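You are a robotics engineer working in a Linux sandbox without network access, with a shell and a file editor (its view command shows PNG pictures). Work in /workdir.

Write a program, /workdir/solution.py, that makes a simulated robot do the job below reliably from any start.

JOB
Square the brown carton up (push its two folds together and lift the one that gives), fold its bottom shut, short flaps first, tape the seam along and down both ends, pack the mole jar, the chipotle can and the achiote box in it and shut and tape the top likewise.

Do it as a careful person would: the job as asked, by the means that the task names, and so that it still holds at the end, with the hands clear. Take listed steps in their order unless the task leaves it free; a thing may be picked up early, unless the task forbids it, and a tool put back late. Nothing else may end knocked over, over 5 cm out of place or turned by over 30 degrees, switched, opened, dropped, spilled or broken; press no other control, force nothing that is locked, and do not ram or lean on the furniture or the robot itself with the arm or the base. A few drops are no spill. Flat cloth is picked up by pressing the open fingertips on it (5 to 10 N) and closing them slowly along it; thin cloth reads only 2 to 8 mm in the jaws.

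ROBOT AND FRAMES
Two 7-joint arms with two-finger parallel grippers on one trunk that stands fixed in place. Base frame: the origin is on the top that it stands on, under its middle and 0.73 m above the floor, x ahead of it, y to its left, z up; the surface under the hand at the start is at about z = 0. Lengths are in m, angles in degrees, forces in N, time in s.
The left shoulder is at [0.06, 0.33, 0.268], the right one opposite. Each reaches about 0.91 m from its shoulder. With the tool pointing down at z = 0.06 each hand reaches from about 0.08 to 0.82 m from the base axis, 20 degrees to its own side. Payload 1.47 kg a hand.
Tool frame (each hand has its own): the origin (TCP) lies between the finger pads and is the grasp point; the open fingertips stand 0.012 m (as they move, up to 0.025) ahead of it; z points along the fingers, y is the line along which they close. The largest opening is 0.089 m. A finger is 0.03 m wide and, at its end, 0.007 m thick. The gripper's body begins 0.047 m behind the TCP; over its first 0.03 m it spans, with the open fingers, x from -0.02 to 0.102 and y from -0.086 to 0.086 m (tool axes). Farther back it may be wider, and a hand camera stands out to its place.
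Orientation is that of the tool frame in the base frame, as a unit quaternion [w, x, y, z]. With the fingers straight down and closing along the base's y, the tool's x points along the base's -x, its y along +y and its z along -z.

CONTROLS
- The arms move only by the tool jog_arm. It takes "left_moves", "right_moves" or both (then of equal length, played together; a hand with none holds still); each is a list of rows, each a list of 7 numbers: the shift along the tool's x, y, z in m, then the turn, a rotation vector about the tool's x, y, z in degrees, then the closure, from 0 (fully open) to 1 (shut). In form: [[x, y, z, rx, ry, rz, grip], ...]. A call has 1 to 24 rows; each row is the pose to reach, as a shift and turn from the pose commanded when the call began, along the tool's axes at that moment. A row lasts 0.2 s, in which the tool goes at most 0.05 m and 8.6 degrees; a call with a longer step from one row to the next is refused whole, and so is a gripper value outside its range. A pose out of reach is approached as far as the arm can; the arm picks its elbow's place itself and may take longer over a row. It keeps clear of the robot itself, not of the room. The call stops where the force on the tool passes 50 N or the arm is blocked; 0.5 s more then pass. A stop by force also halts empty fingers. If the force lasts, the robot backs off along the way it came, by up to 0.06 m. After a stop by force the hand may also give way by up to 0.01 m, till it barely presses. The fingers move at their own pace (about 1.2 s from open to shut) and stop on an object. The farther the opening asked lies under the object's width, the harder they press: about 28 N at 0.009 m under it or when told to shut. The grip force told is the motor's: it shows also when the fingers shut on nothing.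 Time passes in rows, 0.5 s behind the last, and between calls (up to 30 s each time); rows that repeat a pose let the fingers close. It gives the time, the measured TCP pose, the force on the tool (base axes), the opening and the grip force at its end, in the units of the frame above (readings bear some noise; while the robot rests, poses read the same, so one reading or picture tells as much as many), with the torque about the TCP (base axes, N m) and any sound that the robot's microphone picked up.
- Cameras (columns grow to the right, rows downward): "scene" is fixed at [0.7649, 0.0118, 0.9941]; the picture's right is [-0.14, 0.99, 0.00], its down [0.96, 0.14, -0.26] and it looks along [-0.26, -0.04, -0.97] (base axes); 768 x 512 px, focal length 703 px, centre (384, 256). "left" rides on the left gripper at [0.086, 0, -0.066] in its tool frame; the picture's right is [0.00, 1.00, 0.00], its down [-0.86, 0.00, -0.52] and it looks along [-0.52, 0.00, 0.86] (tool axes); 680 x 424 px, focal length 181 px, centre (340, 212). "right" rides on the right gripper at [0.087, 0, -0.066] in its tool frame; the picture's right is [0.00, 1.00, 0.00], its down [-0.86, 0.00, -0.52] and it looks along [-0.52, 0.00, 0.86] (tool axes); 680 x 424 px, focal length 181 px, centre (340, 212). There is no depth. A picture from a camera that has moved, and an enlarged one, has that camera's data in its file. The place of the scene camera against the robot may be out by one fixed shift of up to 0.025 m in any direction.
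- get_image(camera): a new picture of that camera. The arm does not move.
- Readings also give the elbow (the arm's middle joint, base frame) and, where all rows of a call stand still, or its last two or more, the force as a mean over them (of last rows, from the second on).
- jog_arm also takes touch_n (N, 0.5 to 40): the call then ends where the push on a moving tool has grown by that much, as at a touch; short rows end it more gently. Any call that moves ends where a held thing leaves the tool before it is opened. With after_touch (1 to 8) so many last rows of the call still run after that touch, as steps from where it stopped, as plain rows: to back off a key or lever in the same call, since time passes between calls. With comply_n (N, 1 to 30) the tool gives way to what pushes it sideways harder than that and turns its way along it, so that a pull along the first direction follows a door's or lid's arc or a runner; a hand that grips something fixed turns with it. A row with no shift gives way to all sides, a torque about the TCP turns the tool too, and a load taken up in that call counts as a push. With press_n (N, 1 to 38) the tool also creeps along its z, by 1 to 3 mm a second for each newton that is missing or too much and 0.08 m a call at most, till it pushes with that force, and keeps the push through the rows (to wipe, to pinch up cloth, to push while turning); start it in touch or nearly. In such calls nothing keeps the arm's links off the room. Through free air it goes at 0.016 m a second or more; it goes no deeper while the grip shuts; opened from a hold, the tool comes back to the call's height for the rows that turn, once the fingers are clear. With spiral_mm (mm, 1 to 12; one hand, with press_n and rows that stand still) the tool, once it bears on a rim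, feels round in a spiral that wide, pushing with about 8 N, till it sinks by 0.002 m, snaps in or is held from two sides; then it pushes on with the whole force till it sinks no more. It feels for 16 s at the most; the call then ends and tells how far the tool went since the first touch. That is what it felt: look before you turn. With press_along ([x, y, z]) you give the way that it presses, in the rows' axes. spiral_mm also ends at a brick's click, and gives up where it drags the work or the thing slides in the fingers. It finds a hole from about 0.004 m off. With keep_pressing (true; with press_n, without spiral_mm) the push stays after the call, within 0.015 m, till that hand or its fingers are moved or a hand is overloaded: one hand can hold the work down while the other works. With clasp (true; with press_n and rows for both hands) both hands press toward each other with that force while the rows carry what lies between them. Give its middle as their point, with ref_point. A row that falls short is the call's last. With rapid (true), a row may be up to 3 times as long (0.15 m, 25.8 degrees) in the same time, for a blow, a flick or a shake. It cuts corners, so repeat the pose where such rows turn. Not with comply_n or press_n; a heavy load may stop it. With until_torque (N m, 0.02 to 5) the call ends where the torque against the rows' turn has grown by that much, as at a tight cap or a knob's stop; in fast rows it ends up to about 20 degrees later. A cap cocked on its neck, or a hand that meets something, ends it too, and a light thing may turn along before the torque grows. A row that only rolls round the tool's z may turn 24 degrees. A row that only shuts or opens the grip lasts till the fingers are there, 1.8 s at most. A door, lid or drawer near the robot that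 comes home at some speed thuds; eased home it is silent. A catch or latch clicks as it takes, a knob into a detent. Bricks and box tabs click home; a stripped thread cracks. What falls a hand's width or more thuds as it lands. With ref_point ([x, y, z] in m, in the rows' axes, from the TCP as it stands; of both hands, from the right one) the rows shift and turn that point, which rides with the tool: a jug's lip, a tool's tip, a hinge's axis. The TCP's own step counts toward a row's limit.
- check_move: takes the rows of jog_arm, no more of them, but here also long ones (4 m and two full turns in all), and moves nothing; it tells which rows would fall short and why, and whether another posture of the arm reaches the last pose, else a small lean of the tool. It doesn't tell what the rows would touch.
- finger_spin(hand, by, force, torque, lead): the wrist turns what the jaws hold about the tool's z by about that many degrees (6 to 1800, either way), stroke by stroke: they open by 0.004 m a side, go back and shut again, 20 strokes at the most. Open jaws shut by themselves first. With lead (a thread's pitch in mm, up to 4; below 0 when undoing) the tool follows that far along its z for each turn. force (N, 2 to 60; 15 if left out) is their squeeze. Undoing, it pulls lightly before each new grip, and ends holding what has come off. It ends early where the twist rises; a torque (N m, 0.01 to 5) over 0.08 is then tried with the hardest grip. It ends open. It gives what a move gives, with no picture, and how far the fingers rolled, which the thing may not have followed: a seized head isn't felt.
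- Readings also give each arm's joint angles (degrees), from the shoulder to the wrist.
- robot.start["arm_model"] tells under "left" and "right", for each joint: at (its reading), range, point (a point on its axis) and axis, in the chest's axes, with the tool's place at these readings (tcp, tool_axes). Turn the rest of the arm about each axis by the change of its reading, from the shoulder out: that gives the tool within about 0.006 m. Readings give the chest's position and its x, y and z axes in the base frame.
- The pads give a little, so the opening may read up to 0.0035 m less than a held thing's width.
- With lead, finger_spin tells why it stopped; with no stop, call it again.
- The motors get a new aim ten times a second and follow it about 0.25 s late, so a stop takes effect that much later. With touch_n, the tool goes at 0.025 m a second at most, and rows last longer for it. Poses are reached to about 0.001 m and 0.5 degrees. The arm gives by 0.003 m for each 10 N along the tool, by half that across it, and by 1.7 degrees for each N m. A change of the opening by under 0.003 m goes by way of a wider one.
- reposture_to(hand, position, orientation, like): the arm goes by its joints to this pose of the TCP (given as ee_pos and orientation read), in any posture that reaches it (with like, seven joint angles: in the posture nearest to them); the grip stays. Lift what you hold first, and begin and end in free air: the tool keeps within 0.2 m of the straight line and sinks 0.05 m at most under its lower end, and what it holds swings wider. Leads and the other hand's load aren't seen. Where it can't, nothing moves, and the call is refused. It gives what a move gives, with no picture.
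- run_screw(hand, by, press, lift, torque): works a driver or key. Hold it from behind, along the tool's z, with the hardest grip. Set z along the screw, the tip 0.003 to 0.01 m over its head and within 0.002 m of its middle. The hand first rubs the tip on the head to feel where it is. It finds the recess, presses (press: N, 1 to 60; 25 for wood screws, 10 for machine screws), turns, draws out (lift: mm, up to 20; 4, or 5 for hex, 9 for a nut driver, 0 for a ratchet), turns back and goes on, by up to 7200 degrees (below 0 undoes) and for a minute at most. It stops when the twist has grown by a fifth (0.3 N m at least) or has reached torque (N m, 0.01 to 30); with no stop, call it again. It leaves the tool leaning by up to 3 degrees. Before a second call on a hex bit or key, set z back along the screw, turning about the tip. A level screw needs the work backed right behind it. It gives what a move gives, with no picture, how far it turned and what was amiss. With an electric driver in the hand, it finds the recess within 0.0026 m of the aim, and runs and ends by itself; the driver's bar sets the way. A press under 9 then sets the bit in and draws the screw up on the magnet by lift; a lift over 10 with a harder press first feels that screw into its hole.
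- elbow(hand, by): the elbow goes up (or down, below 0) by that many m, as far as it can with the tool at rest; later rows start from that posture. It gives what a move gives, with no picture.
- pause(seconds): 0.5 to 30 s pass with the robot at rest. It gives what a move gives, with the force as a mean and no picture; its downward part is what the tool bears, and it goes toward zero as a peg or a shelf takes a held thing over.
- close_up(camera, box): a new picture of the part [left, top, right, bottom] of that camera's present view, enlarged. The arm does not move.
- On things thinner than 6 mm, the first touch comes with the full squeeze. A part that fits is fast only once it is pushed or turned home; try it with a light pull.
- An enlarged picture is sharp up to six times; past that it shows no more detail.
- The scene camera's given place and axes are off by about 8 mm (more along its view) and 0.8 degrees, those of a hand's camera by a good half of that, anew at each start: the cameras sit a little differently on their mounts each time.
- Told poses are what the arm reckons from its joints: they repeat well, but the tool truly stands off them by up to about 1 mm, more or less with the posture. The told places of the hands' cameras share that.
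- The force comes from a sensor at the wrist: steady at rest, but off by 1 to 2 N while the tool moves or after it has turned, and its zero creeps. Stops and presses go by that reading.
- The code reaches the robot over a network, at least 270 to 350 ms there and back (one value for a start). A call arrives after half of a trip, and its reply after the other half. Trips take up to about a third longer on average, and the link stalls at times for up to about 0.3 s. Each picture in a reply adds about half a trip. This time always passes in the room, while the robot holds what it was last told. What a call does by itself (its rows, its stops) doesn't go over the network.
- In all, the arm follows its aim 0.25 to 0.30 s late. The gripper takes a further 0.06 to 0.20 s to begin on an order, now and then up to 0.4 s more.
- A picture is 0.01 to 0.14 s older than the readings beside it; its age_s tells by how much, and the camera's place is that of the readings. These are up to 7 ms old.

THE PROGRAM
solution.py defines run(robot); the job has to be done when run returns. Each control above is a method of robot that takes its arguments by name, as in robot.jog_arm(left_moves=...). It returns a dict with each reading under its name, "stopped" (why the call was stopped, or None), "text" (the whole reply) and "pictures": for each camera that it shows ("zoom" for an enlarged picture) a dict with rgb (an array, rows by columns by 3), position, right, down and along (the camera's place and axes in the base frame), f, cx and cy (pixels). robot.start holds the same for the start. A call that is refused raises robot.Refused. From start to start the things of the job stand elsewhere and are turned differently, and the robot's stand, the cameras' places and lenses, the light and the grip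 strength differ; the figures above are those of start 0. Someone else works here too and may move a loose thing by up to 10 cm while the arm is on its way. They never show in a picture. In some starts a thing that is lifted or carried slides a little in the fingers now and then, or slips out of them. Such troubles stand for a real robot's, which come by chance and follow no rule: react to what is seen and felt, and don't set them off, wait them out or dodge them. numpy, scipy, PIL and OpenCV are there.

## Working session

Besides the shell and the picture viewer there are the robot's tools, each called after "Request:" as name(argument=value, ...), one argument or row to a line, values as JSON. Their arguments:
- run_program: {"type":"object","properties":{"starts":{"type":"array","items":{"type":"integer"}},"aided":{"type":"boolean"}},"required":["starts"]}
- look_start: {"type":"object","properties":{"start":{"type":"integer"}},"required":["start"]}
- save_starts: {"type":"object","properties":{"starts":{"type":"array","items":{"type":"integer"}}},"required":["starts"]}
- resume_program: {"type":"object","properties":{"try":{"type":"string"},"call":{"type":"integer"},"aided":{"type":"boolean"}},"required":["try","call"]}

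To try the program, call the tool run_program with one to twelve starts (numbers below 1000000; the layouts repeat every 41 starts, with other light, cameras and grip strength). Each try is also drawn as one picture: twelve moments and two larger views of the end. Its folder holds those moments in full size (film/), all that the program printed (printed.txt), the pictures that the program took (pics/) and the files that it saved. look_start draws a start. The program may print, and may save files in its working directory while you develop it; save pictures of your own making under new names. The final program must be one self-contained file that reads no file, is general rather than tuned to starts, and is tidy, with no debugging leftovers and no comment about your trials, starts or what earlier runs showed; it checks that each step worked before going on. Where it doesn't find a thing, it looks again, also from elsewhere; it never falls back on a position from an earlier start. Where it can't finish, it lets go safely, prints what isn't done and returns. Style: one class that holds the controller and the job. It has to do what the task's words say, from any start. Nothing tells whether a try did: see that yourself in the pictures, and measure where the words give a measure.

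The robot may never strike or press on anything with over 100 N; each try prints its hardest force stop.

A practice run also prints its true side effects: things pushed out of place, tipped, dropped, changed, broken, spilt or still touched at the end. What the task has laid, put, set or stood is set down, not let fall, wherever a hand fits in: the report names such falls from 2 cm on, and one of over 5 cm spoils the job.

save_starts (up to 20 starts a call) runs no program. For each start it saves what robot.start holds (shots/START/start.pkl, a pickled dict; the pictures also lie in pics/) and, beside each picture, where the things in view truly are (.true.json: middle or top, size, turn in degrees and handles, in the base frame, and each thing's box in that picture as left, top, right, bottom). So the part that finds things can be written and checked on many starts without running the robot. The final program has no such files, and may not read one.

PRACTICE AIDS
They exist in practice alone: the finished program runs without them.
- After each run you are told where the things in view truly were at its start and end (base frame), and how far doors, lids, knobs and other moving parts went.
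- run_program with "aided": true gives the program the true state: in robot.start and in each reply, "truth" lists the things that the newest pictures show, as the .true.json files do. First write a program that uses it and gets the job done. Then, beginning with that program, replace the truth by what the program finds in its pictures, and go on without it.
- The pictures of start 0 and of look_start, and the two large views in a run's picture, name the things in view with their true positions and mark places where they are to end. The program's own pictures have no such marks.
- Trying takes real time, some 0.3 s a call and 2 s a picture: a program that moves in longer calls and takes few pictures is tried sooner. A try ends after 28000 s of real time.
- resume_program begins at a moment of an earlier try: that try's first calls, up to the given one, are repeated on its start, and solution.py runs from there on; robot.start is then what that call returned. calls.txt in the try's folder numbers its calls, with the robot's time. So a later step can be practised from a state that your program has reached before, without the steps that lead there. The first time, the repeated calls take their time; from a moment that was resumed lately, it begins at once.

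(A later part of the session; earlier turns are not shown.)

```bash
cd /workdir && cat src/a_geom.py src/b_sight.py
```

```text
import re
from types import SimpleNamespace

import cv2
import numpy as np
from scipy import ndimage, optimize
from scipy.spatial.transform import Rotation

HANDS = ("left", "right")
OTHER = {"left": "right", "right": "left"}
SIDE = {"left": 1, "right": -1}
X, Y, UP = np.eye(3)


class Trouble(Exception):
    """A step did not work and cannot be mended."""


# ---------------------------------------------------------------- geometry

def vec(*values):
    return np.array(values, float)


def norm(v):
    return np.linalg.norm(v, axis=-1)


def unit(v):
    v = np.asarray(v, float)
    return v / norm(v)[..., None]


def sin(degrees):
    return np.sin(np.radians(degrees))


def cos(degrees):
    return np.cos(np.radians(degrees))


def wrap(degrees, period=360):
    return (degrees + period / 2) % period - period / 2


def heading(v):
    return np.degrees(np.arctan2(v[1], v[0]))


def rot(axis, degrees):
    return Rotation.from_rotvec(unit(axis) * degrees, degrees=True).as_matrix()


def rotvec(R):
    return Rotation.from_matrix(R).as_rotvec(degrees=True)


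def frame(z, x):
    """Axes with this z and with x as near to the given one as can be."""
    z, x = unit(z), np.asarray(x, float)
    x = unit(x - z * (x @ z))
    return np.column_stack([x, np.cross(z, x), z])


def steps_between(a, b, step, turn):
    return max(1, int(np.ceil(max(norm(b[0] - a[0]) / step, norm(rotvec(a[1].T @ b[1])) / turn) - 1e-6)))


def between(a, b, n):
    """n poses (place, axes, grip) that lead evenly from a to b."""
    turn = rotvec(a[1].T @ b[1])
    return [(a[0] + (b[0] - a[0]) * i / n,
             a[1] @ Rotation.from_rotvec(turn * i / n, degrees=True).as_matrix(), b[2]) for i in range(1, n + 1)]


def densify(path, step=0.04, turn=12):
    return [path[0]] + [w for a, b in zip(path, path[1:]) for w in between(a, b, steps_between(a, b, step, turn))]


def block(centre, R, size):
    """An obstacle: a box with these axes."""
    return np.asarray(centre, float), R, np.asarray(size, float) / 2


def gap_to_blocks(centres, radii, blocks):
    """Least distance between balls (..., n, 3) and boxes."""
    gap = np.full(centres.shape[:-2], 1.0)
    for middle, R, half in blocks:
        d = np.abs((centres - middle) @ R) - half
        gap = np.minimum(gap, (norm(np.maximum(d, 0)) + np.minimum(d.max(-1), 0) - radii).min(-1))
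    return gap


def gap_to_balls(centres, radii, others, other_radii):
    square = ((centres ** 2).sum(-1)[..., :, None] + (others ** 2).sum(-1)[..., None, :]
              - 2 * centres @ np.swapaxes(others, -1, -2))
    return (np.sqrt(np.maximum(square, 0)) - radii[:, None] - other_radii).min((-1, -2))


# -------------------------------------------------------------- kinematics

OPENING = 0.0888
TIP = 0.025  # the shut fingertips stand this far ahead of the TCP

# Balls that cover the left arm: link, place from the shoulder with all joints at zero, radius.
# The right arm is its mirror image.
ARM_BALLS = np.array([
    (0, 0, 0, 0, .055), (1, 0, -.088, 0, .058), (1, 0, -.085, .07, .05), (1, 0, -.06, .13, .05),
    (1, 0, 0, .17, .05), (2, .02, 0, .24, .05), (2, .0525, 0, .293, .048), (3, .0525, .075, .293, .048),
    (3, .015, .07, .34, .045), (3, -.025, .045, .39, .045), (3, -.025, 0, .43, .043), (4, -.025, 0, .5, .043),
    (4, -.025, .06, .555, .036), (4, -.025, .06, .635, .042), (5, -.025, 0, .635, .043),
    (5, -.065, 0, .635, .043), (5, -.105, 0, .63, .048), (5, -.101, 0, .69, .044)])


def fingertip(grip):
    """How far a pad stands beside the TCP, and its tip ahead of it."""
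    return OPENING / 2 * (1 - grip), TIP - 0.013 * (1 - grip) ** 2.4


def hand_balls(grip):
    """Balls (x, y, z, radius in the tool frame) that cover a gripper and its camera."""
    half, tip = fingertip(grip)
    balls = [(0, 0, -.155, .044), (-.044, 0, -.088, .019), (-.044, 0, -.11, .019),
             (.092, 0, -.076, .024), (.06, 0, -.105, .012)]
    for s in (-1, 1):
        balls += [(0, s * .028, -.068, .026), (0, s * .024, -.095, .03), (0, s * .014, -.125, .037),
                  (0, s * (half + .004), tip - .032, .015), (0, s * (half + .008), tip - .052, .015),
                  (0, s * (.036 + .77 * half), -.052 - .3 * half, .017)]
        balls += [(x, s * (half + .003), tip - .007, .007) for x in (-.008, .008)]
    return np.array(balls)


def poke(point, out, lean, grip=1.0, turn=np.eye(3), edge=0.0):
    """The tool pose with the fingertips at a point, leaning out to the side that its camera is on.

    With edge, the point lies that far from the middle of the tips toward the camera."""
    R = turn @ frame(-UP * cos(lean) - out * sin(lean), out)
    return point - R @ vec(edge, 0, fingertip(grip)[1]), R, grip


def moved(pose, by, grip=None):
    return pose[0] + by, pose[1], pose[2] if grip is None else grip


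class Arm:
    """Kinematics of one arm, for many postures (n, 7) at once."""

    def __init__(self, model, chest):
        self.at, self.range = np.array(model["at"]), np.array(model["range"]).T
        self.points, self.axes = np.array(model["point"]) + chest, unit(model["axis"])
        self.tcp = np.array(model["tcp"]) + chest
        self.tool = Rotation.from_matrix(np.array(model["tool_axes"]).T).as_matrix()
        self.skew = np.cross(np.eye(3)[None], self.axes[:, None])
        self.link, self.radii = ARM_BALLS[:, 0].astype(int), ARM_BALLS[:, 4]
        R, t = self.links(np.zeros((1, 7)))
        places = self.points[0] + ARM_BALLS[:, 1:4] * (1, np.sign(self.points[0, 1]), 1)
        self.local = np.einsum("sji,sj->si", R[0, self.link], places - t[0, self.link])

    def links(self, q):
        angle = (q - self.at)[..., None, None]
        R = np.eye(3) + sin(angle) * self.skew + (1 - cos(angle)) * (self.skew @ self.skew)
        t = self.points - np.einsum("nkij,kj->nki", R, self.points)
        for k in range(1, 7):
            t[:, k] = t[:, k - 1] + np.einsum("nij,nj->ni", R[:, k - 1], t[:, k])
            R[:, k] = R[:, k - 1] @ R[:, k]
        return R, t

    def pose(self, q):
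        R, t = self.links(q)
        return R[:, 6] @ self.tcp + t[:, 6], R[:, 6] @ self.tool

    def balls(self, q):
        R, t = self.links(q)
        return np.einsum("nsij,sj->nsi", R[:, self.link], self.local) + t[:, self.link]

    def solve(self, q, place, axes, rounds):
        """Moves the postures to a tool pose by the least joint motion; also gives what is left of the error."""
        for k in range(rounds + 1):
            R, t = self.links(q)
            tcp = R[:, 6] @ self.tcp + t[:, 6]
            twist = Rotation.from_matrix(axes @ np.swapaxes(R[:, 6] @ self.tool, 1, 2)).as_rotvec()
            error = np.hstack([place - tcp, twist])
            if k == rounds or np.abs(error).max() < 3e-4:
                break
            spin = np.einsum("nkij,kj->nki", R, self.axes)
            lever = tcp[:, None] - np.einsum("nkij,kj->nki", R, self.points) - t
            Jt = np.concatenate([np.cross(spin, lever), spin], 2)
            dq = np.degrees(Jt @ np.linalg.solve(np.swapaxes(Jt, 1, 2) @ Jt + 2e-5 * np.eye(6), error[..., None]))[..., 0]
            dq *= np.minimum(1, 25 / (np.abs(dq).max(1, keepdims=True) + 1e-9))
            q = np.clip(q + dq, *self.range)
        return q, np.abs(error).max(1)

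    def postures(self, place, axes, near, rng, tries=120):
        """Distinct postures that reach a tool pose."""
        seeds = rng.uniform([-100, -60, -110, 40, -170, -70, -170], [100, 70, 110, 150, 170, 130, 170], (tries, 7))
        q, error = self.solve(np.vstack([near, near + rng.normal(0, 20, (15, 7)), seeds]), place, axes, 22)
        q = q[error < 1e-3]
        return q[np.sort(np.unique(np.round(q / 14), axis=0, return_index=True)[1])]

    def slack(self, q):
        """Degrees left to the nearest joint limit, or to a stretched elbow."""
        return np.minimum(np.minimum(q - self.range[0], self.range[1] - q).min(-1), q[..., 3] - 30)


# ------------------------------------------------------------------ sight

LONG, SHORT, WALL, FLAP, CARD = 0.24, 0.17, 0.101, 0.086, 0.004  # the carton's panels
END, FLANK = LONG / 2 + CARD, SHORT / 2 + CARD  # from its middle to the outer faces of its walls
TUBE = WALL / 2 + FLAP  # from its middle to the rim of its open flaps
TALL, LOW = WALL + FLAP + CARD / 2, WALL + CARD  # its height with one side open and with both shut
HUB = vec(0.129, 0.026, 0)  # middle of the tape roll, from the middle of the gun's handle
GOODS = {"mole jar": (0.054, 0.054, 0.068), "chipotle can": (0.056, 0.056, 0.046), "achiote box": (0.085, 0.045, 0.03)}


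def slab(length, width, low, high, at=(0, 0, 0)):
    """A prism: its lower and its upper corners."""
    ring = [(x * length / 2, y * width / 2) for x, y in ((1, 1), (-1, 1), (-1, -1), (1, -1))]
    return np.array([[(x, y, z) for x, y in ring] for z in (low, high)]) + at


def drum(radius, low, high, at=(0, 0, 0)):
    return np.array([[(1.02 * radius * cos(a), 1.02 * radius * sin(a), z) for a in range(0, 360, 30)] for z in (low, high)]) + at


LEAFLET_LEAN = rot(Y, -25.4)
# What things look like: prisms, each with the colour that fills it and a weight. A carton's x runs along its seam.
SHAPES = {
    "flat": [(slab(LONG + SHORT - 0.005, 2 * TUBE, 0.003, 0.011), "brown", 1)],
    "lying tube": [(slab(2 * END, 2 * TUBE, 0, 2 * FLANK), "brown", 1)],
    "lying": [(slab(2 * END, TALL, 0, 2 * FLANK), "brown", 1)],
    "tube": [(slab(2 * END - CARD, 2 * FLANK - CARD, 0, 2 * TUBE), "brown", 1)],
    "tall": [(slab(2 * END, 2 * FLANK, 0, TALL), "brown", 1)],
    "low": [(slab(2 * END, 2 * FLANK, 0, LOW), "brown", 1)],
    "tape gun": [(drum(0.037, 0.053, 0.055, HUB), "red", 1), (slab(0.128, 0.022, 0.013, 0.045, (0.002, 0, 0)), "red", 1)],
    "mole jar": [(drum(0.027, 0.013, 0.072), "dark", 1), (drum(0.027, 0.06, 0.072), "dark", -1),
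                 (drum(0.026, 0.071, 0.072), "gold", 1.5)],
    "chipotle can": [(drum(0.028, 0.009, 0.05), "dark", 1), (drum(0.028, 0.044, 0.05), "dark", -1),
                     (drum(0.028, 0.048, 0.05), "grey", 0.3)],
    "achiote box": [(slab(0.085, 0.045, 0.004, 0.034), "grey", -0.5), (slab(0.085, 0.045, 0.004, 0.034), "yellow", 0.5)],
    "tray": [(slab(0.299, 0.149, 0.011, 0.012), "line", 1), (slab(0.284, 0.134, 0.011, 0.012), "line", -1)],
    "leaflet": [(slab(0.001, width, z - half, z + half, (0, y, 0)) @ LEAFLET_LEAN.T, "tinted", weight)
                for z in (0.075, 0.218) for y in (0.05, -0.05, 0.15, -0.15)
                for width, half, weight in ((0.086, 0.036, 2), (0.104, 0.065, -1))]}
# How each colour is told from redness, yellowness and lightness, all against the carton's brown: 1 is sure, -1 is not.
COLOURS = {
    "brown": lambda r, y, l: np.minimum((r + 0.5 * y + 0.16) / 0.1, (r + 0.14) / 0.06).clip(-1, 1) * (r < 0.62) * (y < 0.45),
    "red": lambda r, y, l: (r - 0.5 * y - 0.42) / 0.25,
    "dark": lambda r, y, l: np.minimum.reduce([(r + 0.05) / 0.1, (0.4 - y) / 0.15, (-0.35 - l) / 0.3]),
    "gold": lambda r, y, l: np.minimum.reduce([(y - r - 0.06) / 0.07, (0.12 - r) / 0.07, (0.5 - y) / 0.12]),
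    "yellow": lambda r, y, l: ((r + y - 0.15) / 0.25).clip(-0.5, 1) * (l > -1),
    "tinted": lambda r, y, l: ((r + 0.15) / 0.08).clip(0, 1) * (r < 0.3) * (y < 0.3),
    "grey": lambda r, y, l: (-0.24 - r - y) / 0.12,
    "line": lambda r, y, l: (cv2.morphologyEx(l, cv2.MORPH_BLACKHAT, np.ones((9, 9))) - 0.06) / 0.25 * (r < -0.1)}
LEAST_QUALITY = {"carton": 0.75, "tape gun": 0.3}


def axes_of(pose, left=False):
    """A thing's middle on the table and its axes along and across; with left, along points to the robot's left."""
    along = rot(UP, 90 + wrap(pose[2] - 90, 180) if left else pose[2]) @ X
    return vec(pose[0], pose[1], 0), along, np.cross(along, UP)


def placed(points, pose):
    """Points of a thing in the base frame, for poses (x, y, heading, and perhaps the slant of its upright edges)."""
    x, y, turn, *slant = np.asarray(pose).T[(...,) + (None,) * (points.ndim - 1)]
    along = points[..., 0] + (points[..., 2] - FLANK) * sin(slant[0]) if slant else points[..., 0]
    return np.stack(np.broadcast_arrays(x + along * cos(turn) - points[..., 1] * sin(turn),
                                        y + along * sin(turn) + points[..., 1] * cos(turn),
                                        points[..., 2] * (cos(slant[0]) if slant else 1)), -1)


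def new_camera(trust):
    """What is known of a camera: how it sits on its mount and how it shows the carton's brown."""
    return SimpleNamespace(trust=trust, error=np.zeros(6), brown=vec(0.23, 0.38, 4.77))


class View:
    """One picture, less the parts that the robot hides."""

    def __init__(self, picture, camera, centres, radii):
        self.camera, self.place = camera, np.array(picture["position"])
        self.axes = np.column_stack([picture[k] for k in ("right", "down", "along")])
        self.focus, self.middle = picture["f"], vec(picture["cx"], picture["cy"]) - 0.5
        r, g, b = np.moveaxis(np.log(cv2.GaussianBlur(np.float32(picture["rgb"]), (0, 0), 0.8) + 4), 2, 0)
        self.tones, self.sums = np.stack([r - g, g - b, g]), {}
        v, u = np.mgrid[1.5:g.shape[0]:4, 1.5:g.shape[1]:4]
        rays = unit(np.stack([u - self.middle[0], v - self.middle[1], 0 * u + self.focus], -1))
        centres = (centres - self.place) @ self.axes - camera.error[:3]
        far = norm(centres) > radii + 0.02
        hidden = (rays @ centres[far].T > np.sqrt(norm(centres[far]) ** 2 - radii[far] ** 2)).any(-1)
        self.seen = np.float32((cv2.resize(np.uint8(hidden), g.shape[::-1]) == 0) & (r > np.log(20)))

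    def project(self, points, error=None):
        """Pixels and depths."""
        error = self.camera.error if error is None else error
        d = ((points - self.place) @ self.axes - error[:3]) @ (np.eye(3) + np.cross(np.eye(3), error[3:]))
        depth = np.maximum(d[..., 2], 0.02)
        return self.middle + self.focus * d[..., :2] / depth[..., None], depth

    def hide(self, points):
        pixels = self.project(points.reshape(-1, 3))[0].clip(-9000, 9000)
        cv2.fillConvexPoly(self.seen, cv2.convexHull(np.int32(pixels)), 0)
        self.sums = {}

    def colour(self, name):
        tones = self.tones - np.float32(self.camera.brown)[:, None, None]
        return self.seen * (1 if name == "seen" else COLOURS[name](*tones).clip(-1, 1))

    def read(self, image, pixels):
        return ndimage.map_coordinates(image, [pixels[..., 1], pixels[..., 0]], order=1)

    def sample(self, points):
        """The tones at points, against the carton's brown; nan where they are not seen."""
        pixels = self.project(points)[0]
        tones = np.stack([self.read(t, pixels) for t in self.tones], -1) - self.camera.brown
        return np.where(self.read(self.seen, pixels)[..., None] > 0.9, tones, np.nan)

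    def cover(self, prisms, name, rough):
        """Sums a colour over the outline of each prism (n, 2, corners, 3), in square metres."""
        rows, key = 8 if rough else 32, (name, rough, *self.camera.brown)
        if key not in self.sums:
            image = self.colour(name).clip(-0.15 if rough and name not in ("brown", "grey") else -1, 1)
            self.sums[key] = np.pad(image, ((1, 1), (1, 0))).cumsum(1)
        pixels, depth = self.project(prisms)
        n = len(prisms)
        a = np.float32(np.concatenate([pixels.reshape(n, -1, 2), pixels[:, 0]], 1))[:, :, None]
        b = np.float32(np.concatenate([np.roll(pixels, 1, 2).reshape(n, -1, 2), pixels[:, 1]], 1))[:, :, None]
        top, bottom = (f(a[..., 1], 1).clip(0, len(self.seen)) for f in (np.min, np.max))
        v = top + (bottom - top) * np.float32((np.arange(rows) + 0.5) / rows)
        t = (v[:, None] - a[..., 1]) / (b[..., 1] - a[..., 1] + 1e-6)
        u, cut = a[..., 0] + t * (b[..., 0] - a[..., 0]), (t >= 0) & (t <= 1)
        left = np.where(cut, u, 1e4).min(1)
        right = np.maximum(np.where(cut, u, -1e4).max(1), left)
        sums = ndimage.map_coordinates(self.sums[key], [[v + 1, v + 1], [left + 0.5, right + 0.5]], order=1, mode="nearest")
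        middle = prisms.mean((1, 2)) - self.place
        scale = np.maximum(middle @ self.axes[:, 2], 0) ** 3 / norm(middle) / self.focus ** 2
        return (sums[1] - sums[0]).mean(1) * (bottom - top)[:, 0] * scale


def likeness(views, shape, poses, rough=False):
    return sum(view.camera.trust * weight * view.cover(placed(prism, poses), colour, rough)
               for view in views for prism, colour, weight in shape)


def fit(views, shape, guess, spread):
    """The pose near a guess in which a shape suits the views best, and its score."""
    rng, mean, cov = np.random.default_rng(0), np.array(guess, float), np.diag(np.square(spread))
    for _ in range(11):
        poses = np.vstack([mean, rng.multivariate_normal(mean, cov, 30 * len(mean))])
        best = poses[np.argsort(-likeness(views, shape, poses))[:4 * len(mean)]]
        cov = 0.2 * cov + 0.8 * (best - mean).T @ (best - mean) / len(best)
        mean = best.mean(0)
    return mean, likeness(views, shape, mean[None])[0]


def search(views, shape, xs, ys, turns, *more):
    """The best pose over ranges (from, to, step)."""
    ranges = (xs, ys, turns, *more)
    poses = np.stack(np.meshgrid(*(np.arange(*r) for r in ranges)), -1).reshape(-1, len(ranges))
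    scores = np.concatenate([likeness(views, shape, part, True) for part in np.array_split(poses, len(poses) // 2000 + 1)])
    step, found = vec(*(r[2] for r in ranges)), []
    for _ in range(4):
        guess = poses[scores.argmax()]
        found.append(fit(views, shape, guess, 0.7 * step))
        scores[(np.abs(poses - guess) < 1.5 * step).all(1)] = -1
        if scores.max() < 0.4 * found[0][1]:
            break
    return max(found, key=lambda f: f[1])[0]


def quality(views, shape, pose):
    """How well the seen parts of a shape are filled with its colours: 1 at best, 0 if too little of it is seen."""
    points = placed(shape[0][0], pose).reshape(-1, 3)
    if sum(np.isfinite(view.sample((points[:, None] + points) / 2)).mean() for view in views) < 0.6:
        return 0.0
    seen = [(prism, "seen", abs(weight) if colour == "grey" else weight)
            for prism, colour, weight in shape if colour != "tinted" or weight > 0]
    return likeness(views, shape, pose[None])[0] / (likeness(views, seen, pose[None])[0] + 1e-9)


def around(pose, reach, step, turn=0, turn_step=10):
    """Search ranges about a pose."""
    return [(middle - half, middle + half + 1e-6, by)
            for middle, half, by in zip(pose, (reach, reach, turn), (step, step, turn_step))]


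def mesh(xs, ys, z):
    return np.stack(np.meshgrid(np.arange(*xs), np.arange(*ys), [z]), -1).reshape(-1, 3)


def calibrate(views, pose):
    """Finds the flat carton's pose and the cameras' errors together, from its edges in all the views."""
    half, marks = (LONG + SHORT) / 2, []
    edges = [(vec(0, s * TUBE, 0), s * Y, X * np.linspace(-0.01, 0.19, 12)[:, None], 0.004, 0.014) for s in (-1, 1)]
    for s, low, high in ((-1, 0, 0.008), (1, 0.006, 0.014)):
        edges += [(vec(s * (half - 0.003), side * 0.093, 0), s * X, Y * np.linspace(-0.03, 0.03, 5)[:, None], low, high)
                  for side in (-1, 1)]
    for view in views:
        rough, brown = fit([view], SHAPES["flat"], pose, (0.015, 0.015, 2))[0], view.colour("brown")
        for middle, out, along, low, high in edges:
            for spot in middle + along:
                line = view.project(placed(spot + (low + high) / 2 * UP + out * np.linspace(-0.016, 0.016, 65)[:, None], rough))[0]
                values = view.read(brown, line)
                if view.read(view.seen, line).min() > 0.9 and values[:8].mean() > 0.8 and values[-8:].mean() < -0.7:
                    inside = ((values - values[-8:].mean()) / (1 - values[-8:].mean())).sum() - 0.5
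                    pixel = [np.interp(inside, np.arange(65), line[:, k]) for k in (0, 1)]
                    ends = [[spot + z * UP + 0.01 * k * np.cross(UP, out) for k in (-1, 1)] for z in (low, high)]
                    marks.append((view, pixel, ends))
    cameras = list({id(v.camera): v.camera for v in views}.values())
    groups = [(v, *(np.array([m[k] for m in marks if m[0] is v]) for k in (1, 2))) for v in views]
    doubt = np.array([[0.003] * 3 + [0.005] * 3 if c.trust == 1 else [0.015] * 3 + [0.01] * 3 for c in cameras])

    def misfit(x):
        errors, out = x[3:].reshape(-1, 6) * doubt, [x[3:] / 2] * 4
        for view, pixels, ends in groups:
            if len(pixels):
                ends = view.project(placed(ends, pose + x[:3] * (0.01, 0.01, 1)), errors[cameras.index(view.camera)])[0]
                way, off = unit(ends[:, :, 1] - ends[:, :, 0]), pixels[:, None] - ends[:, :, 0]
                out.append((way[..., 0] * off[..., 1] - way[..., 1] * off[..., 0]).min(1) / 1.2)
        return np.concatenate(out)

    result = optimize.least_squares(misfit, np.zeros(3 + doubt.size), loss="soft_l1")
    if len(marks) > 40 and np.percentile(np.abs(result.fun[-len(marks):]), 90) < 2:
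        for camera, error in zip(cameras, result.x[3:].reshape(-1, 6) * doubt):
            camera.error = error
        return pose + result.x[:3] * (0.01, 0.01, 1)
    return pose


# ---------------------------------------------------------------- the job

NOTHING = np.zeros((0, 4))
GUN_GRIP = 0.045  # the fingers take the handle this far from its middle, toward the roll
ROLLER, ROLLER_RADIUS = vec(-0.191, -0.033, 0.008), 0.012  # in the frame of the tool that holds the gun
GUN_BALLS = np.array([(-.188, -.034, .008, .03), (-.084, .026, .008, .058), (-.14, -.025, .008, .03),
                      (.1, 0, .008, .02), (.06, 0, .008, .02), (-.04, 0, .008, .03)])
TAPING = 120  # heading of the seam at which the right arm has most room for the gun
```

```bash
cd /workdir && cat src/c_motion.py src/d_find.py
```

```text
class Packer:
    """Drives both arms and does the job."""

    def __init__(self, robot):
        self.robot, self.reply = robot, robot.start
        self.rng = np.random.default_rng(0)
        self.arm = {h: Arm(robot.start["arm_model"][h], np.array(robot.start["chest position"])) for h in HANDS}
        self.aim = {h: (*self.measured(h), 0.0) for h in HANDS}  # commanded place, axes and grip
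        self.load = {h: np.zeros((0, 4)) for h in HANDS}  # balls round what a hand holds, in its tool frame
        self.things = {}  # name: obstacle blocks
        self.pose = {}  # name: x, y and heading
        self.form = "flat"  # the carton's shape
        self.upright = False  # whether its top is up
        self.table_end = None
        self.holding_down = False  # whether the left hand presses on the carton
        self.sounds = []
        self.cameras = {"left": new_camera(1), "right": new_camera(1), "scene": new_camera(0.5)}

    # ------------------------------------------------------------ readings

    def measured(self, hand):
        w, x, y, z = self.reply[hand + "_orientation"]
        return np.array(self.reply[hand + "_ee_pos"]), Rotation.from_quat([x, y, z, w]).as_matrix()

    def joints(self, hand):
        return np.array(self.reply[hand + "_joint angles"])

    def force(self, hand):
        return np.array(self.reply.get(hand + "_mean force", self.reply[hand + "_wrist_force"]))

    def width(self, hand):
        return self.reply[hand + "_gripper_width"]

    # -------------------------------------------------------------- moving

    def move(self, steps, step=0.04, turn=7.5, **options):
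        """Plays steps {hand: (place, axes, grip)} one after the other. Tells whether they ran to their end."""
        rows, last = [], dict(self.aim)
        for goals in steps:
            n = max(steps_between(last[h], goal, step, turn) for h, goal in goals.items())
            rows += [dict(zip(goals, row)) for row in zip(*(between(last[h], goal, n) for h, goal in goals.items()))]
            last.update(goals)
        while rows:
            batch, before = rows[:int(np.ceil(len(rows) / np.ceil(len(rows) / 22)))], dict(self.aim)
            moves = {}
            for h in batch[0]:
                self.guard(h, [row[h] for row in batch])
                p0, R0, _ = self.aim[h]
                moves[h + "_moves"] = [np.r_[R0.T @ (p - p0), rotvec(R0.T @ R), g].tolist() for p, R, g in (r[h] for r in batch)]
            self.call("jog_arm", **moves, **options)
            self.aim.update(batch[-1])
            stopped = self.reply["stopped"]
            if stopped:
                if "as much as" not in stopped: print("halt", stopped[8:100])  # DEV
                self.settle()
                if self.mere_parting(stopped):
                    rows = rows[int(re.search(r"row (\d+)", stopped + "row 99")[1]):len(batch) - 1] + rows[len(batch) - 1:]
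                self.keep_holding(before, batch[0])
                if not self.mere_parting(stopped):
                    return False
                continue
            rows = rows[len(batch):]
            for h, (place, axes, grip) in batch[-1].items():
                (p, R), give = self.measured(h), norm(self.force(h))
                if norm(place - p) > 0.006 + 0.0012 * give or norm(rotvec(axes.T @ R)) > 3 + 0.4 * give:
                    print("astray", h, place - p, self.joints(h), self.reply["text"].split("time:")[0])  # DEV
                    self.aim[h], stopped = (p, R, grip), True
            if stopped:
                return False
        return True

    def call(self, control, **arguments):
        self.reply = getattr(self.robot, control)(**arguments)
        self.sounds += (self.reply.get("heard") or "").replace(",", " ").split()

    def settle(self):
        """After a stop, both hands are commanded to stay where they are."""
        self.aim = {h: (*self.measured(h), self.aim[h][2]) for h in HANDS}

    def mere_parting(self, stopped):
        """Whether a stop only tells that fingers which pressed on something have come off it."""
        return "held thing" in stopped and not any(len(self.load[h]) and h + " hand" in stopped for h in HANDS)

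    def keep_holding(self, before, moving):
        """Takes up again the push of the left hand, which a stop has ended."""
        if self.holding_down and "left" not in moving:
            self.move([{"left": before["left"]}])

    def go(self, hand, *poses, **options):
        return self.move([{hand: pose} for pose in poses], **options)

    def shift(self, hand, by, **options):
        return self.go(hand, moved(self.aim[hand], by), **options)

    def grip(self, hand, closure):
        return self.go(hand, moved(self.aim[hand], 0, closure))

    def press(self, hand, way, newtons, rest, give, most):
        """Edges along a way till the push, over the force at rest, is as asked. give: metres for each newton."""
        gone = 0.0
        for _ in range(12):
            missing = newtons + (self.force(hand) - rest) @ way
            if abs(missing) < 0.3 + 0.08 * newtons:
                return True
            by = float(np.clip(missing * give, -0.008, min(0.008, most - gone)))
            gone += by
            if abs(by) < 1e-4 or not self.shift(hand, by * way, step=0.004):
                break
        return False

    # ------------------------------------------------------------ planning

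    def blocks(self, but=()):
        return [b for name, blocks in self.things.items() if name not in but for b in blocks]

    def body(self, hand, q, grip):
        """Centres and radii of the balls round an arm, its hand and its load."""
        arm, tool = self.arm[hand], np.vstack([hand_balls(grip), self.load[hand]])
        p, R = arm.pose(q)
        return (np.concatenate([arm.balls(q), p[:, None] + tool[:, :3] @ np.swapaxes(R, 1, 2)], 1),
                np.r_[arm.radii, tool[:, 3]])

    def standing(self, hand):
        centres, radii = self.body(hand, self.joints(hand)[None], self.aim[hand][2])
        return centres[0], radii

    def hand_gap(self, hand, path, but=()):
        """How near a hand and its load come to the things along a path."""
        path = densify(path)
        tools = [np.vstack([hand_balls(g), self.load[hand]]) for _, _, g in path]
        centres = np.array([p + tool[:, :3] @ R.T for (p, R, _), tool in zip(path, tools)])
        return gap_to_blocks(centres, tools[0][:, 3], self.blocks(but)).min()

    def follow(self, hand, q, path, avoid=None):
        """Tracks a path from each posture. Gives their marks (above 0: it can be done) and their tracks."""
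        arm, tracks, worst = self.arm[hand], [], np.zeros(len(q))
        for p, R, _ in densify(path):
            new, error = arm.solve(q, p, R, 3)
            worst = np.maximum(worst, np.maximum(error / 0.004, np.abs(new - q).max(1) / 45))
            tracks.append(new)
            q = new
        tracks = np.stack(tracks, 1)
        balls = arm.balls(tracks.reshape(-1, 7))
        gap = gap_to_blocks(balls, arm.radii, self.blocks())
        if avoid is not None:
            gap = np.minimum(gap, gap_to_balls(balls, arm.radii, *avoid) - 0.01)
        gap, slack = gap.reshape(len(q), -1).min(1), arm.slack(tracks).min(1)
        mark = np.minimum(np.minimum((gap - 0.005) / 0.05, (slack - 3) / 25), 1)
        return np.where(worst > 1, np.minimum(mark, 0) - np.log(np.maximum(worst, 1)), mark), tracks

    def guard(self, hand, rows):
        """Refuses rows that would run the arm into something."""
        arm = self.arm[hand]
        track = self.follow(hand, self.joints(hand)[None], [self.aim[hand]] + rows[::-3][::-1])[1][0]
        gaps = gap_to_blocks(arm.balls(track), arm.radii, self.blocks())
        if gaps.min() < min(0, gaps[0] - 0.005):
            raise Trouble(f"the {hand} arm would hit something")

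    def plan(self, hand, path, avoid=None, tries=120):
        """The best posture to begin a path in: its mark and its track."""
        now = self.joints(hand)
        q = self.arm[hand].postures(path[0][0], path[0][1], now, self.rng, tries)
        if not len(q):
            return -9.0, None
        marks, tracks = self.follow(hand, q, path, avoid)
        elbow = self.arm[hand].balls(q)[:, 6, 2]
        best = np.argmax(marks - 0.0006 * norm(q - now) + 0.6 * elbow - 0.0008 * np.abs(q[:, 2]))
        return marks[best], tracks[best]

    def route(self, hand, goal):
        """Postures by which an arm gets to a goal through free air."""
        arm, grip, start = self.arm[hand], self.aim[hand][2], self.joints(hand)
        blocks, other, own = self.blocks(), self.standing(OTHER[hand]), len(ARM_BALLS)

        def gaps(q):
            centres, radii = self.body(hand, q, grip)
            foot = [block(arm.points[0] - 0.15 * UP, np.eye(3), (0.11, 0.11, 0.3))]
            return np.minimum.reduce([gap_to_blocks(centres, radii, blocks), gap_to_balls(centres, radii, *other) - 0.01,
                                      gap_to_blocks(centres[:, own - 4:], radii[own - 4:], foot),
                                      gap_to_balls(centres[:, own - 3:], radii[own - 3:], centres[:, :7], radii[:7]),
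                                      gap_to_balls(centres[:, own + 1:], radii[own + 1:], centres[:, 7:12], radii[7:12]) + 0.01])

        ends = gaps(np.array([start, goal])) - 0.003

        def free(a, b):
            q = np.linspace(a, b, int(np.abs(b - a).max() / 3) + 2)
            need = np.minimum(0.03, np.minimum(ends[0] + 0.0005 * norm(q - start), ends[1] + 0.0005 * norm(q - goal)))
            return (gaps(q) >= need).all()

        def chain(tree, k):
            return [] if k < 0 else chain(tree, tree[k][1]) + [tree[k][0]]

        if free(start, goal):
            return [goal]
        trees = [(start, -1)], [(goal, -1)]
        for tree in trees:  # straight up is the likeliest way out
            p, R = arm.pose(tree[0][0][None])
            for rise in (0.06, 0.13, 0.22):
                q = arm.solve(tree[-1][0][None], p[0] + rise * UP, R[0], 8)[0][0]
                if free(tree[-1][0], q):
                    tree.append((q, len(tree) - 1))
        pairs = [(i, j) for i in range(len(trees[0])) for j in range(len(trees[1]))]
        for attempt in range(1500):
            for i, j in pairs:
                if free(trees[0][i][0], trees[1][j][0]):
                    way, short = chain(trees[0], i) + chain(trees[1], j)[::-1], []
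                    while len(way) > 1:
                        way = way[next(k for k in range(len(way) - 1, 0, -1) if k == 1 or free(way[0], way[k])):]
                        short.append(way[0])
                    return short
            side, pairs = attempt % 2, []
            target = start + (goal - start) * self.rng.random() + self.rng.normal(0, 20 + attempt / 25, 7)
            target = np.clip(target, arm.range[0] + 8, arm.range[1] - 8)
            k = int(np.argmin([norm(q - target) for q, _ in trees[side]]))
            origin = trees[side][k][0]
            q = origin + (target - origin) * min(1, self.rng.uniform(20, 90) / norm(target - origin))
            if q[3] > 35 and free(origin, q):
                trees[side].append((q, k))
                mate = int(np.argmin([norm(w - q) for w, _ in trees[1 - side]]))
                pairs = [(mate, len(trees[1]) - 1) if side else (len(trees[0]) - 1, mate)]
        raise Trouble(f"there is no free way for the {hand} arm")

    def swing(self, hand, q, depth=0):
        """Goes to a posture along the straight line between the joint angles."""
        way = np.linspace(self.joints(hand), q, 15)
        p, R = self.arm[hand].pose(way)
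        bulge = norm(p - np.linspace(p[0], p[-1], 15)).max()
        if depth >= 3 or (bulge < 0.12 and p[:, 2].min() > min(p[0, 2], p[-1, 2]) - 0.03):
            try:
                before = dict(self.aim)
                self.call("reposture_to", hand=hand, position=p[-1].tolist(), like=q.tolist(),
                          orientation=np.roll(Rotation.from_matrix(R[-1]).as_quat(), 1).tolist())
                self.aim[hand], stopped = (*self.measured(hand), self.aim[hand][2]), self.reply["stopped"]
                if np.abs(q - self.joints(hand)).max() > 8 or stopped: print("swing", hand, q.round(), self.joints(hand), stopped)  # DEV
                if not stopped:
                    return
                self.settle()
                self.keep_holding(before, [hand])
                if not self.mere_parting(stopped) or len(self.load[hand]) or depth > 4:
                    raise Trouble(f"the {hand} arm was stopped on its way")
            except self.robot.Refused as refusal:
                print("refused", hand, depth, q.round(), refusal)  # DEV
                if depth >= 3:
                    if not self.go(hand, *[(a, b, self.aim[hand][2]) for a, b in zip(p[2::3], R[2::3])]):
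                        raise Trouble(f"the {hand} arm cannot get on")
                    return
        self.swing(hand, (self.joints(hand) + q) / 2, depth + 1)
        self.swing(hand, q, depth + 1)

    def reach(self, steps):
        """Brings the hands to the first of the steps, in postures that suit all of them."""
        goals = {}
        for hand in steps[0]:
            avoid = None if OTHER[hand] in steps[0] else self.standing(OTHER[hand])
            mark, track = self.plan(hand, [step[hand] for step in steps], avoid)
            if mark < 0.4: print("reach", hand, round(mark, 2), None if track is None else track[0].round())  # DEV
            if mark < -0.1:
                raise Trouble(f"the {hand} arm has no room to work")
            goals[hand] = track[0]

        def room(hand):
            return gap_to_balls(*self.body(hand, goals[hand][None], 0), *self.standing(OTHER[hand]))[0]

        for hand in sorted(goals, key=room, reverse=True):
            for q in self.route(hand, goals[hand]):
                self.swing(hand, q)
        self.move(steps[:1])

    def choose(self, way, options, but):
        """The first option whose way leaves hands and arms enough room, or else the one that leaves most."""
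        best, choice = -np.inf, None
        for option in options:
            steps = way(option)
            paths = {hand: [step[hand] for step in steps] for hand in steps[0]}
            mark = min(self.hand_gap(hand, path, but) for hand, path in paths.items()) / 0.02
            for hand, path in paths.items():
                if mark > best:
                    mark = min(mark, self.plan(hand, path, tries=50)[0])
            if mark > best:
                best, choice = mark, option
            if best > 0.5:
                break
        if best < 0.4: print("choose", round(best, 2), choice)  # DEV
        return choice

    # ------------------------------------------------------------- finding

    def views(self, pictures):
        balls = [np.concatenate(part) for part in zip(*(self.standing(h) for h in HANDS))]
        return [View(picture, self.cameras[name], *balls) for name, picture in pictures.items()]

    def look(self, cameras=("scene", "left", "right")):
        return self.views({name: self.robot.get_image(camera=name)["pictures"][name] for name in cameras})

    def outline(self, name):
        """Prisms that hold a thing."""
        if name == "tape gun":
            return [slab(0.14, 0.03, 0, 0.048), slab(0.106, 0.12, 0, 0.058, HUB - 0.007 * Y), slab(0.08, 0.07, 0, 0.056, (0.21, -0.012, 0))]
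        if name == "leaflet":
            return [slab(0.01, 0.42, 0, 0.3) @ LEAFLET_LEAN.T]
        if name in GOODS:
            return [slab(*GOODS[name][:2], 0, GOODS[name][2] + CARD)]
        return [slab(0.3, 0.15, 0, 0.014) if name == "tray" else SHAPES[self.form][0][0]]

    def note(self, name, pose):
        """Records where a thing is, also as an obstacle."""
        self.pose[name], self.things[name] = np.array(pose, float), []
        for prism in self.outline(name):
            corners = placed(prism, pose)
            R = frame(placed(prism[1, 0], pose[:3]) - placed(prism[0, 0], pose[:3]), corners[0, 0] - corners[0, 1])
            self.things[name].append(block(corners.mean((0, 1)), R, np.ptp(corners.reshape(-1, 3) @ R, axis=0)))

    def hide(self, views, name):
        for view in views:
            for prism in self.outline(name):
                view.hide(placed(prism * (1.03, 1.03, 1), self.pose[name]))

    def spy(self, views, name, *ranges):
        """Looks for a thing in the views and records it. Tells whether it is there."""
        shape = SHAPES[self.form if name == "carton" else name]
        pose = search(views, shape, *ranges)
        mark = quality(views, shape, pose)
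        self.report(name, pose, mark)  # DEV
        if mark < LEAST_QUALITY.get(name, 0.15):
            return False
        self.note(name, pose)
        return True

    def spy_near(self, views, name, reach):
        pose = self.pose[name]
        if name == "carton":
            slant = [(-30, 90, 15)] if self.form == "lying tube" else []
            return self.spy(views, name, *around(pose, reach, 0.04, 24 if reach < 0.2 else 84, 12), *slant)
        if name == "tape gun":
            hub = search(views, [(drum(0.037, 0.053, 0.055), "red", 1)], *around(placed(HUB, pose), reach + 0.05, 0.025))
            return self.spy(views, name, *around((*hub[:2], pose[2]), 0.14, 0.02, 180, 10))
        return self.spy(views, name, *around(pose, reach, 0.02, 60 * (name == "achiote box"), 60))

    def find(self, name, cameras=("scene", "left", "right")):
        """Looks for a thing near its last place and, if it is not there, all round from above."""
        for reach in (0.12, 0.4):
            views = self.look(cameras)
            for other in self.pose if name != "carton" else ():
                if other == "carton" or reach > 0.2 and other not in (name, "tray"):
                    self.hide(views, other)
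            if self.spy_near(views, name, reach):
                return views
            if reach < 0.2:
                self.stand_back()
                cameras = self.cameras
        raise Trouble(f"the {name} is not to be seen as it should be")

    def stand_back(self):
        """Takes the free hands up to where their cameras overlook the table."""
        x = max(0.5, self.pose["leaflet"][0] + 0.15) if "leaflet" in self.pose else 0.55
        height = 0.24 if self.form == "flat" else 0.33
        free = [h for h in HANDS if not len(self.load[h]) and not (self.holding_down and h == "left")]
        if free:
            self.reach([{h: (vec(x, -0.08 + 0.24 * SIDE[h], height), frame(-UP, X), 0.0) for h in free}])

    def fence(self):
        """Keeps the arms from what may stand beside and behind the things on the table."""
        sides = [middle[1] + s * np.abs(R[1]) @ half for name, blocks in self.things.items()
                 if name in ("tape gun", "tray") for middle, R, half in blocks for s in (-1, 1)]
        right, left = min([-0.6] + [y - 0.09 for y in sides]), max([0.46] + [y + 0.02 for y in sides])
        self.things["table"] = [block((0.4, 0, -0.05), np.eye(3), (2, 2, 0.1))]
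        self.things["room"] = [block((0.3, right - 0.1, 0.5), np.eye(3), (2, 0.2, 2)),
                               block((0.3, left + 0.5, 0.07), np.eye(3), (1.4, 1, 0.2)),
                               block((0.3, left + 0.56, 0.1), np.eye(3), (1.4, 1, 0.28)),
                               block((0, 0, 0.5), np.eye(3), (0.08, 0.08, 1)),
                               block((-0.3, 0, 0.5), np.eye(3), (0.2, 3, 2))]

    def spy_flat(self, views):
        """Finds the flat carton and learns from it how each camera shows colours."""
        for view in views:
            table = view.sample(mesh((0.3, 0.7, 0.02), (-0.55, 0.4, 0.02), 0))
            if np.isfinite(table).any():
                view.camera.brown[:2] += np.nanpercentile(table, 40, 0)[:2] + (0.19, 0.24)
        if not self.spy(views, "carton", (0.3, 0.8, 0.03), (-0.4, 0.4, 0.03), (6, 180, 12)):
            return False
        for view in views:
            card = view.sample(placed(mesh((-0.17, 0.17, 0.02), (-0.1, 0.1, 0.02), 0.01), self.pose["carton"]))
            if np.isfinite(card).mean() > 0.2:
                view.camera.brown += np.nanmedian(card, 0)
        return True

    def survey(self):
        """Finds everything on the table, from two sides, and calibrates the cameras on the flat carton."""
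        board = (0.2, 0.55, 0.03), (-0.3, 0.3, 0.033), (-48, 49, 12)
        pictures = {name: self.robot.get_image(camera=name)["pictures"][name] for name in self.cameras} \
            if self.things else self.robot.start["pictures"]
        first, views = self.views(pictures), self.views(pictures)
        if self.spy_flat(views):
            self.hide(views, "carton")
        self.spy(views, "leaflet", *board)
        self.fence()
        self.stand_back()
        views = self.look()
        if not self.spy_flat(views):
            raise Trouble("the flat carton is not to be seen")
        pose = calibrate(views + [v for v in first if v.camera.trust == 1], self.pose["carton"])
        # The slot between the upper flaps lies toward the fold that stays on the table.
        slots = [np.nansum([np.nanmean(np.min(view.sample(placed(mesh((s - 0.012, s + 0.0121, 0.002), (-0.095, 0.1, 0.19), 0.012), pose))
                                              .reshape(2, -1, 3)[..., 2], 1)) for view in views])
                 for s in ((SHORT - LONG) / 2, (LONG - SHORT) / 2)]
        self.note("carton", pose + (0, 0, 180 * (slots[1] < slots[0] - 0.3)))
        self.report("carton", self.pose["carton"], slots[0] - slots[1])  # DEV
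        self.table_end = pose[0] + 0.04  # the carton's middle may stand this far out
        self.hide(views, "carton")
        for name in ("leaflet", "tape gun", "achiote box", "mole jar", "chipotle can"):
            self.pose.setdefault(name, vec(0.45, 0, 180))
            if not (self.spy(views, name, *board) if name == "leaflet" else self.spy_near(views, name, 0.56)):
                raise Trouble(f"the {name} is not to be seen")
            self.hide(views, name)
        self.spy(views, "tray", *around(np.median([self.pose[name] for name in GOODS], 0), 0.04, 0.008, 88, 4))
        self.fence()

    def approach(self, name, way, options=(None,), cameras=("scene", "left", "right")):
        """Brings the hands to the start of way(pose, option) and looks again. Gives the option that suits."""
        for _ in range(4):
            was = self.pose[name]
            option = self.choose(lambda o: way(was, o), options, (name, "table")) if len(options) > 1 else options[0]
            self.reach(way(was, option))
            start = dict(self.aim)
            self.find(name, cameras)
            steps = way(self.pose[name], option)
            if all(steps_between(start[h], steps[0][h], 0.03, 12) == 1 and self.aim[h] is start[h] for h in steps[0]):
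                self.move(steps[:1])
                return option
        raise Trouble(f"the {name} does not stay in its place")

    def work_spot(self, behind=0.22):
        """The place for the carton: within easy reach, clear of the other things, with this much room behind it."""
        spots = mesh((0.4, self.table_end, 0.005), (-0.25, 0.15, 0.005), 0.005)
        cost = np.max([norm(spots - arm.points[0] * (1, 1, 0)) for arm in self.arm.values()], 0)
        for name, room in (("leaflet", behind), ("tape gun", 0.24), ("tray", 0.2), *((name, 0.28) for name in GOODS)):
            cost += 3 * np.maximum(room - gap_to_blocks(spots[:, None], 0, self.things.get(name, [])), 0)
        return spots[cost.argmin()] * (1, 1, 0)
```

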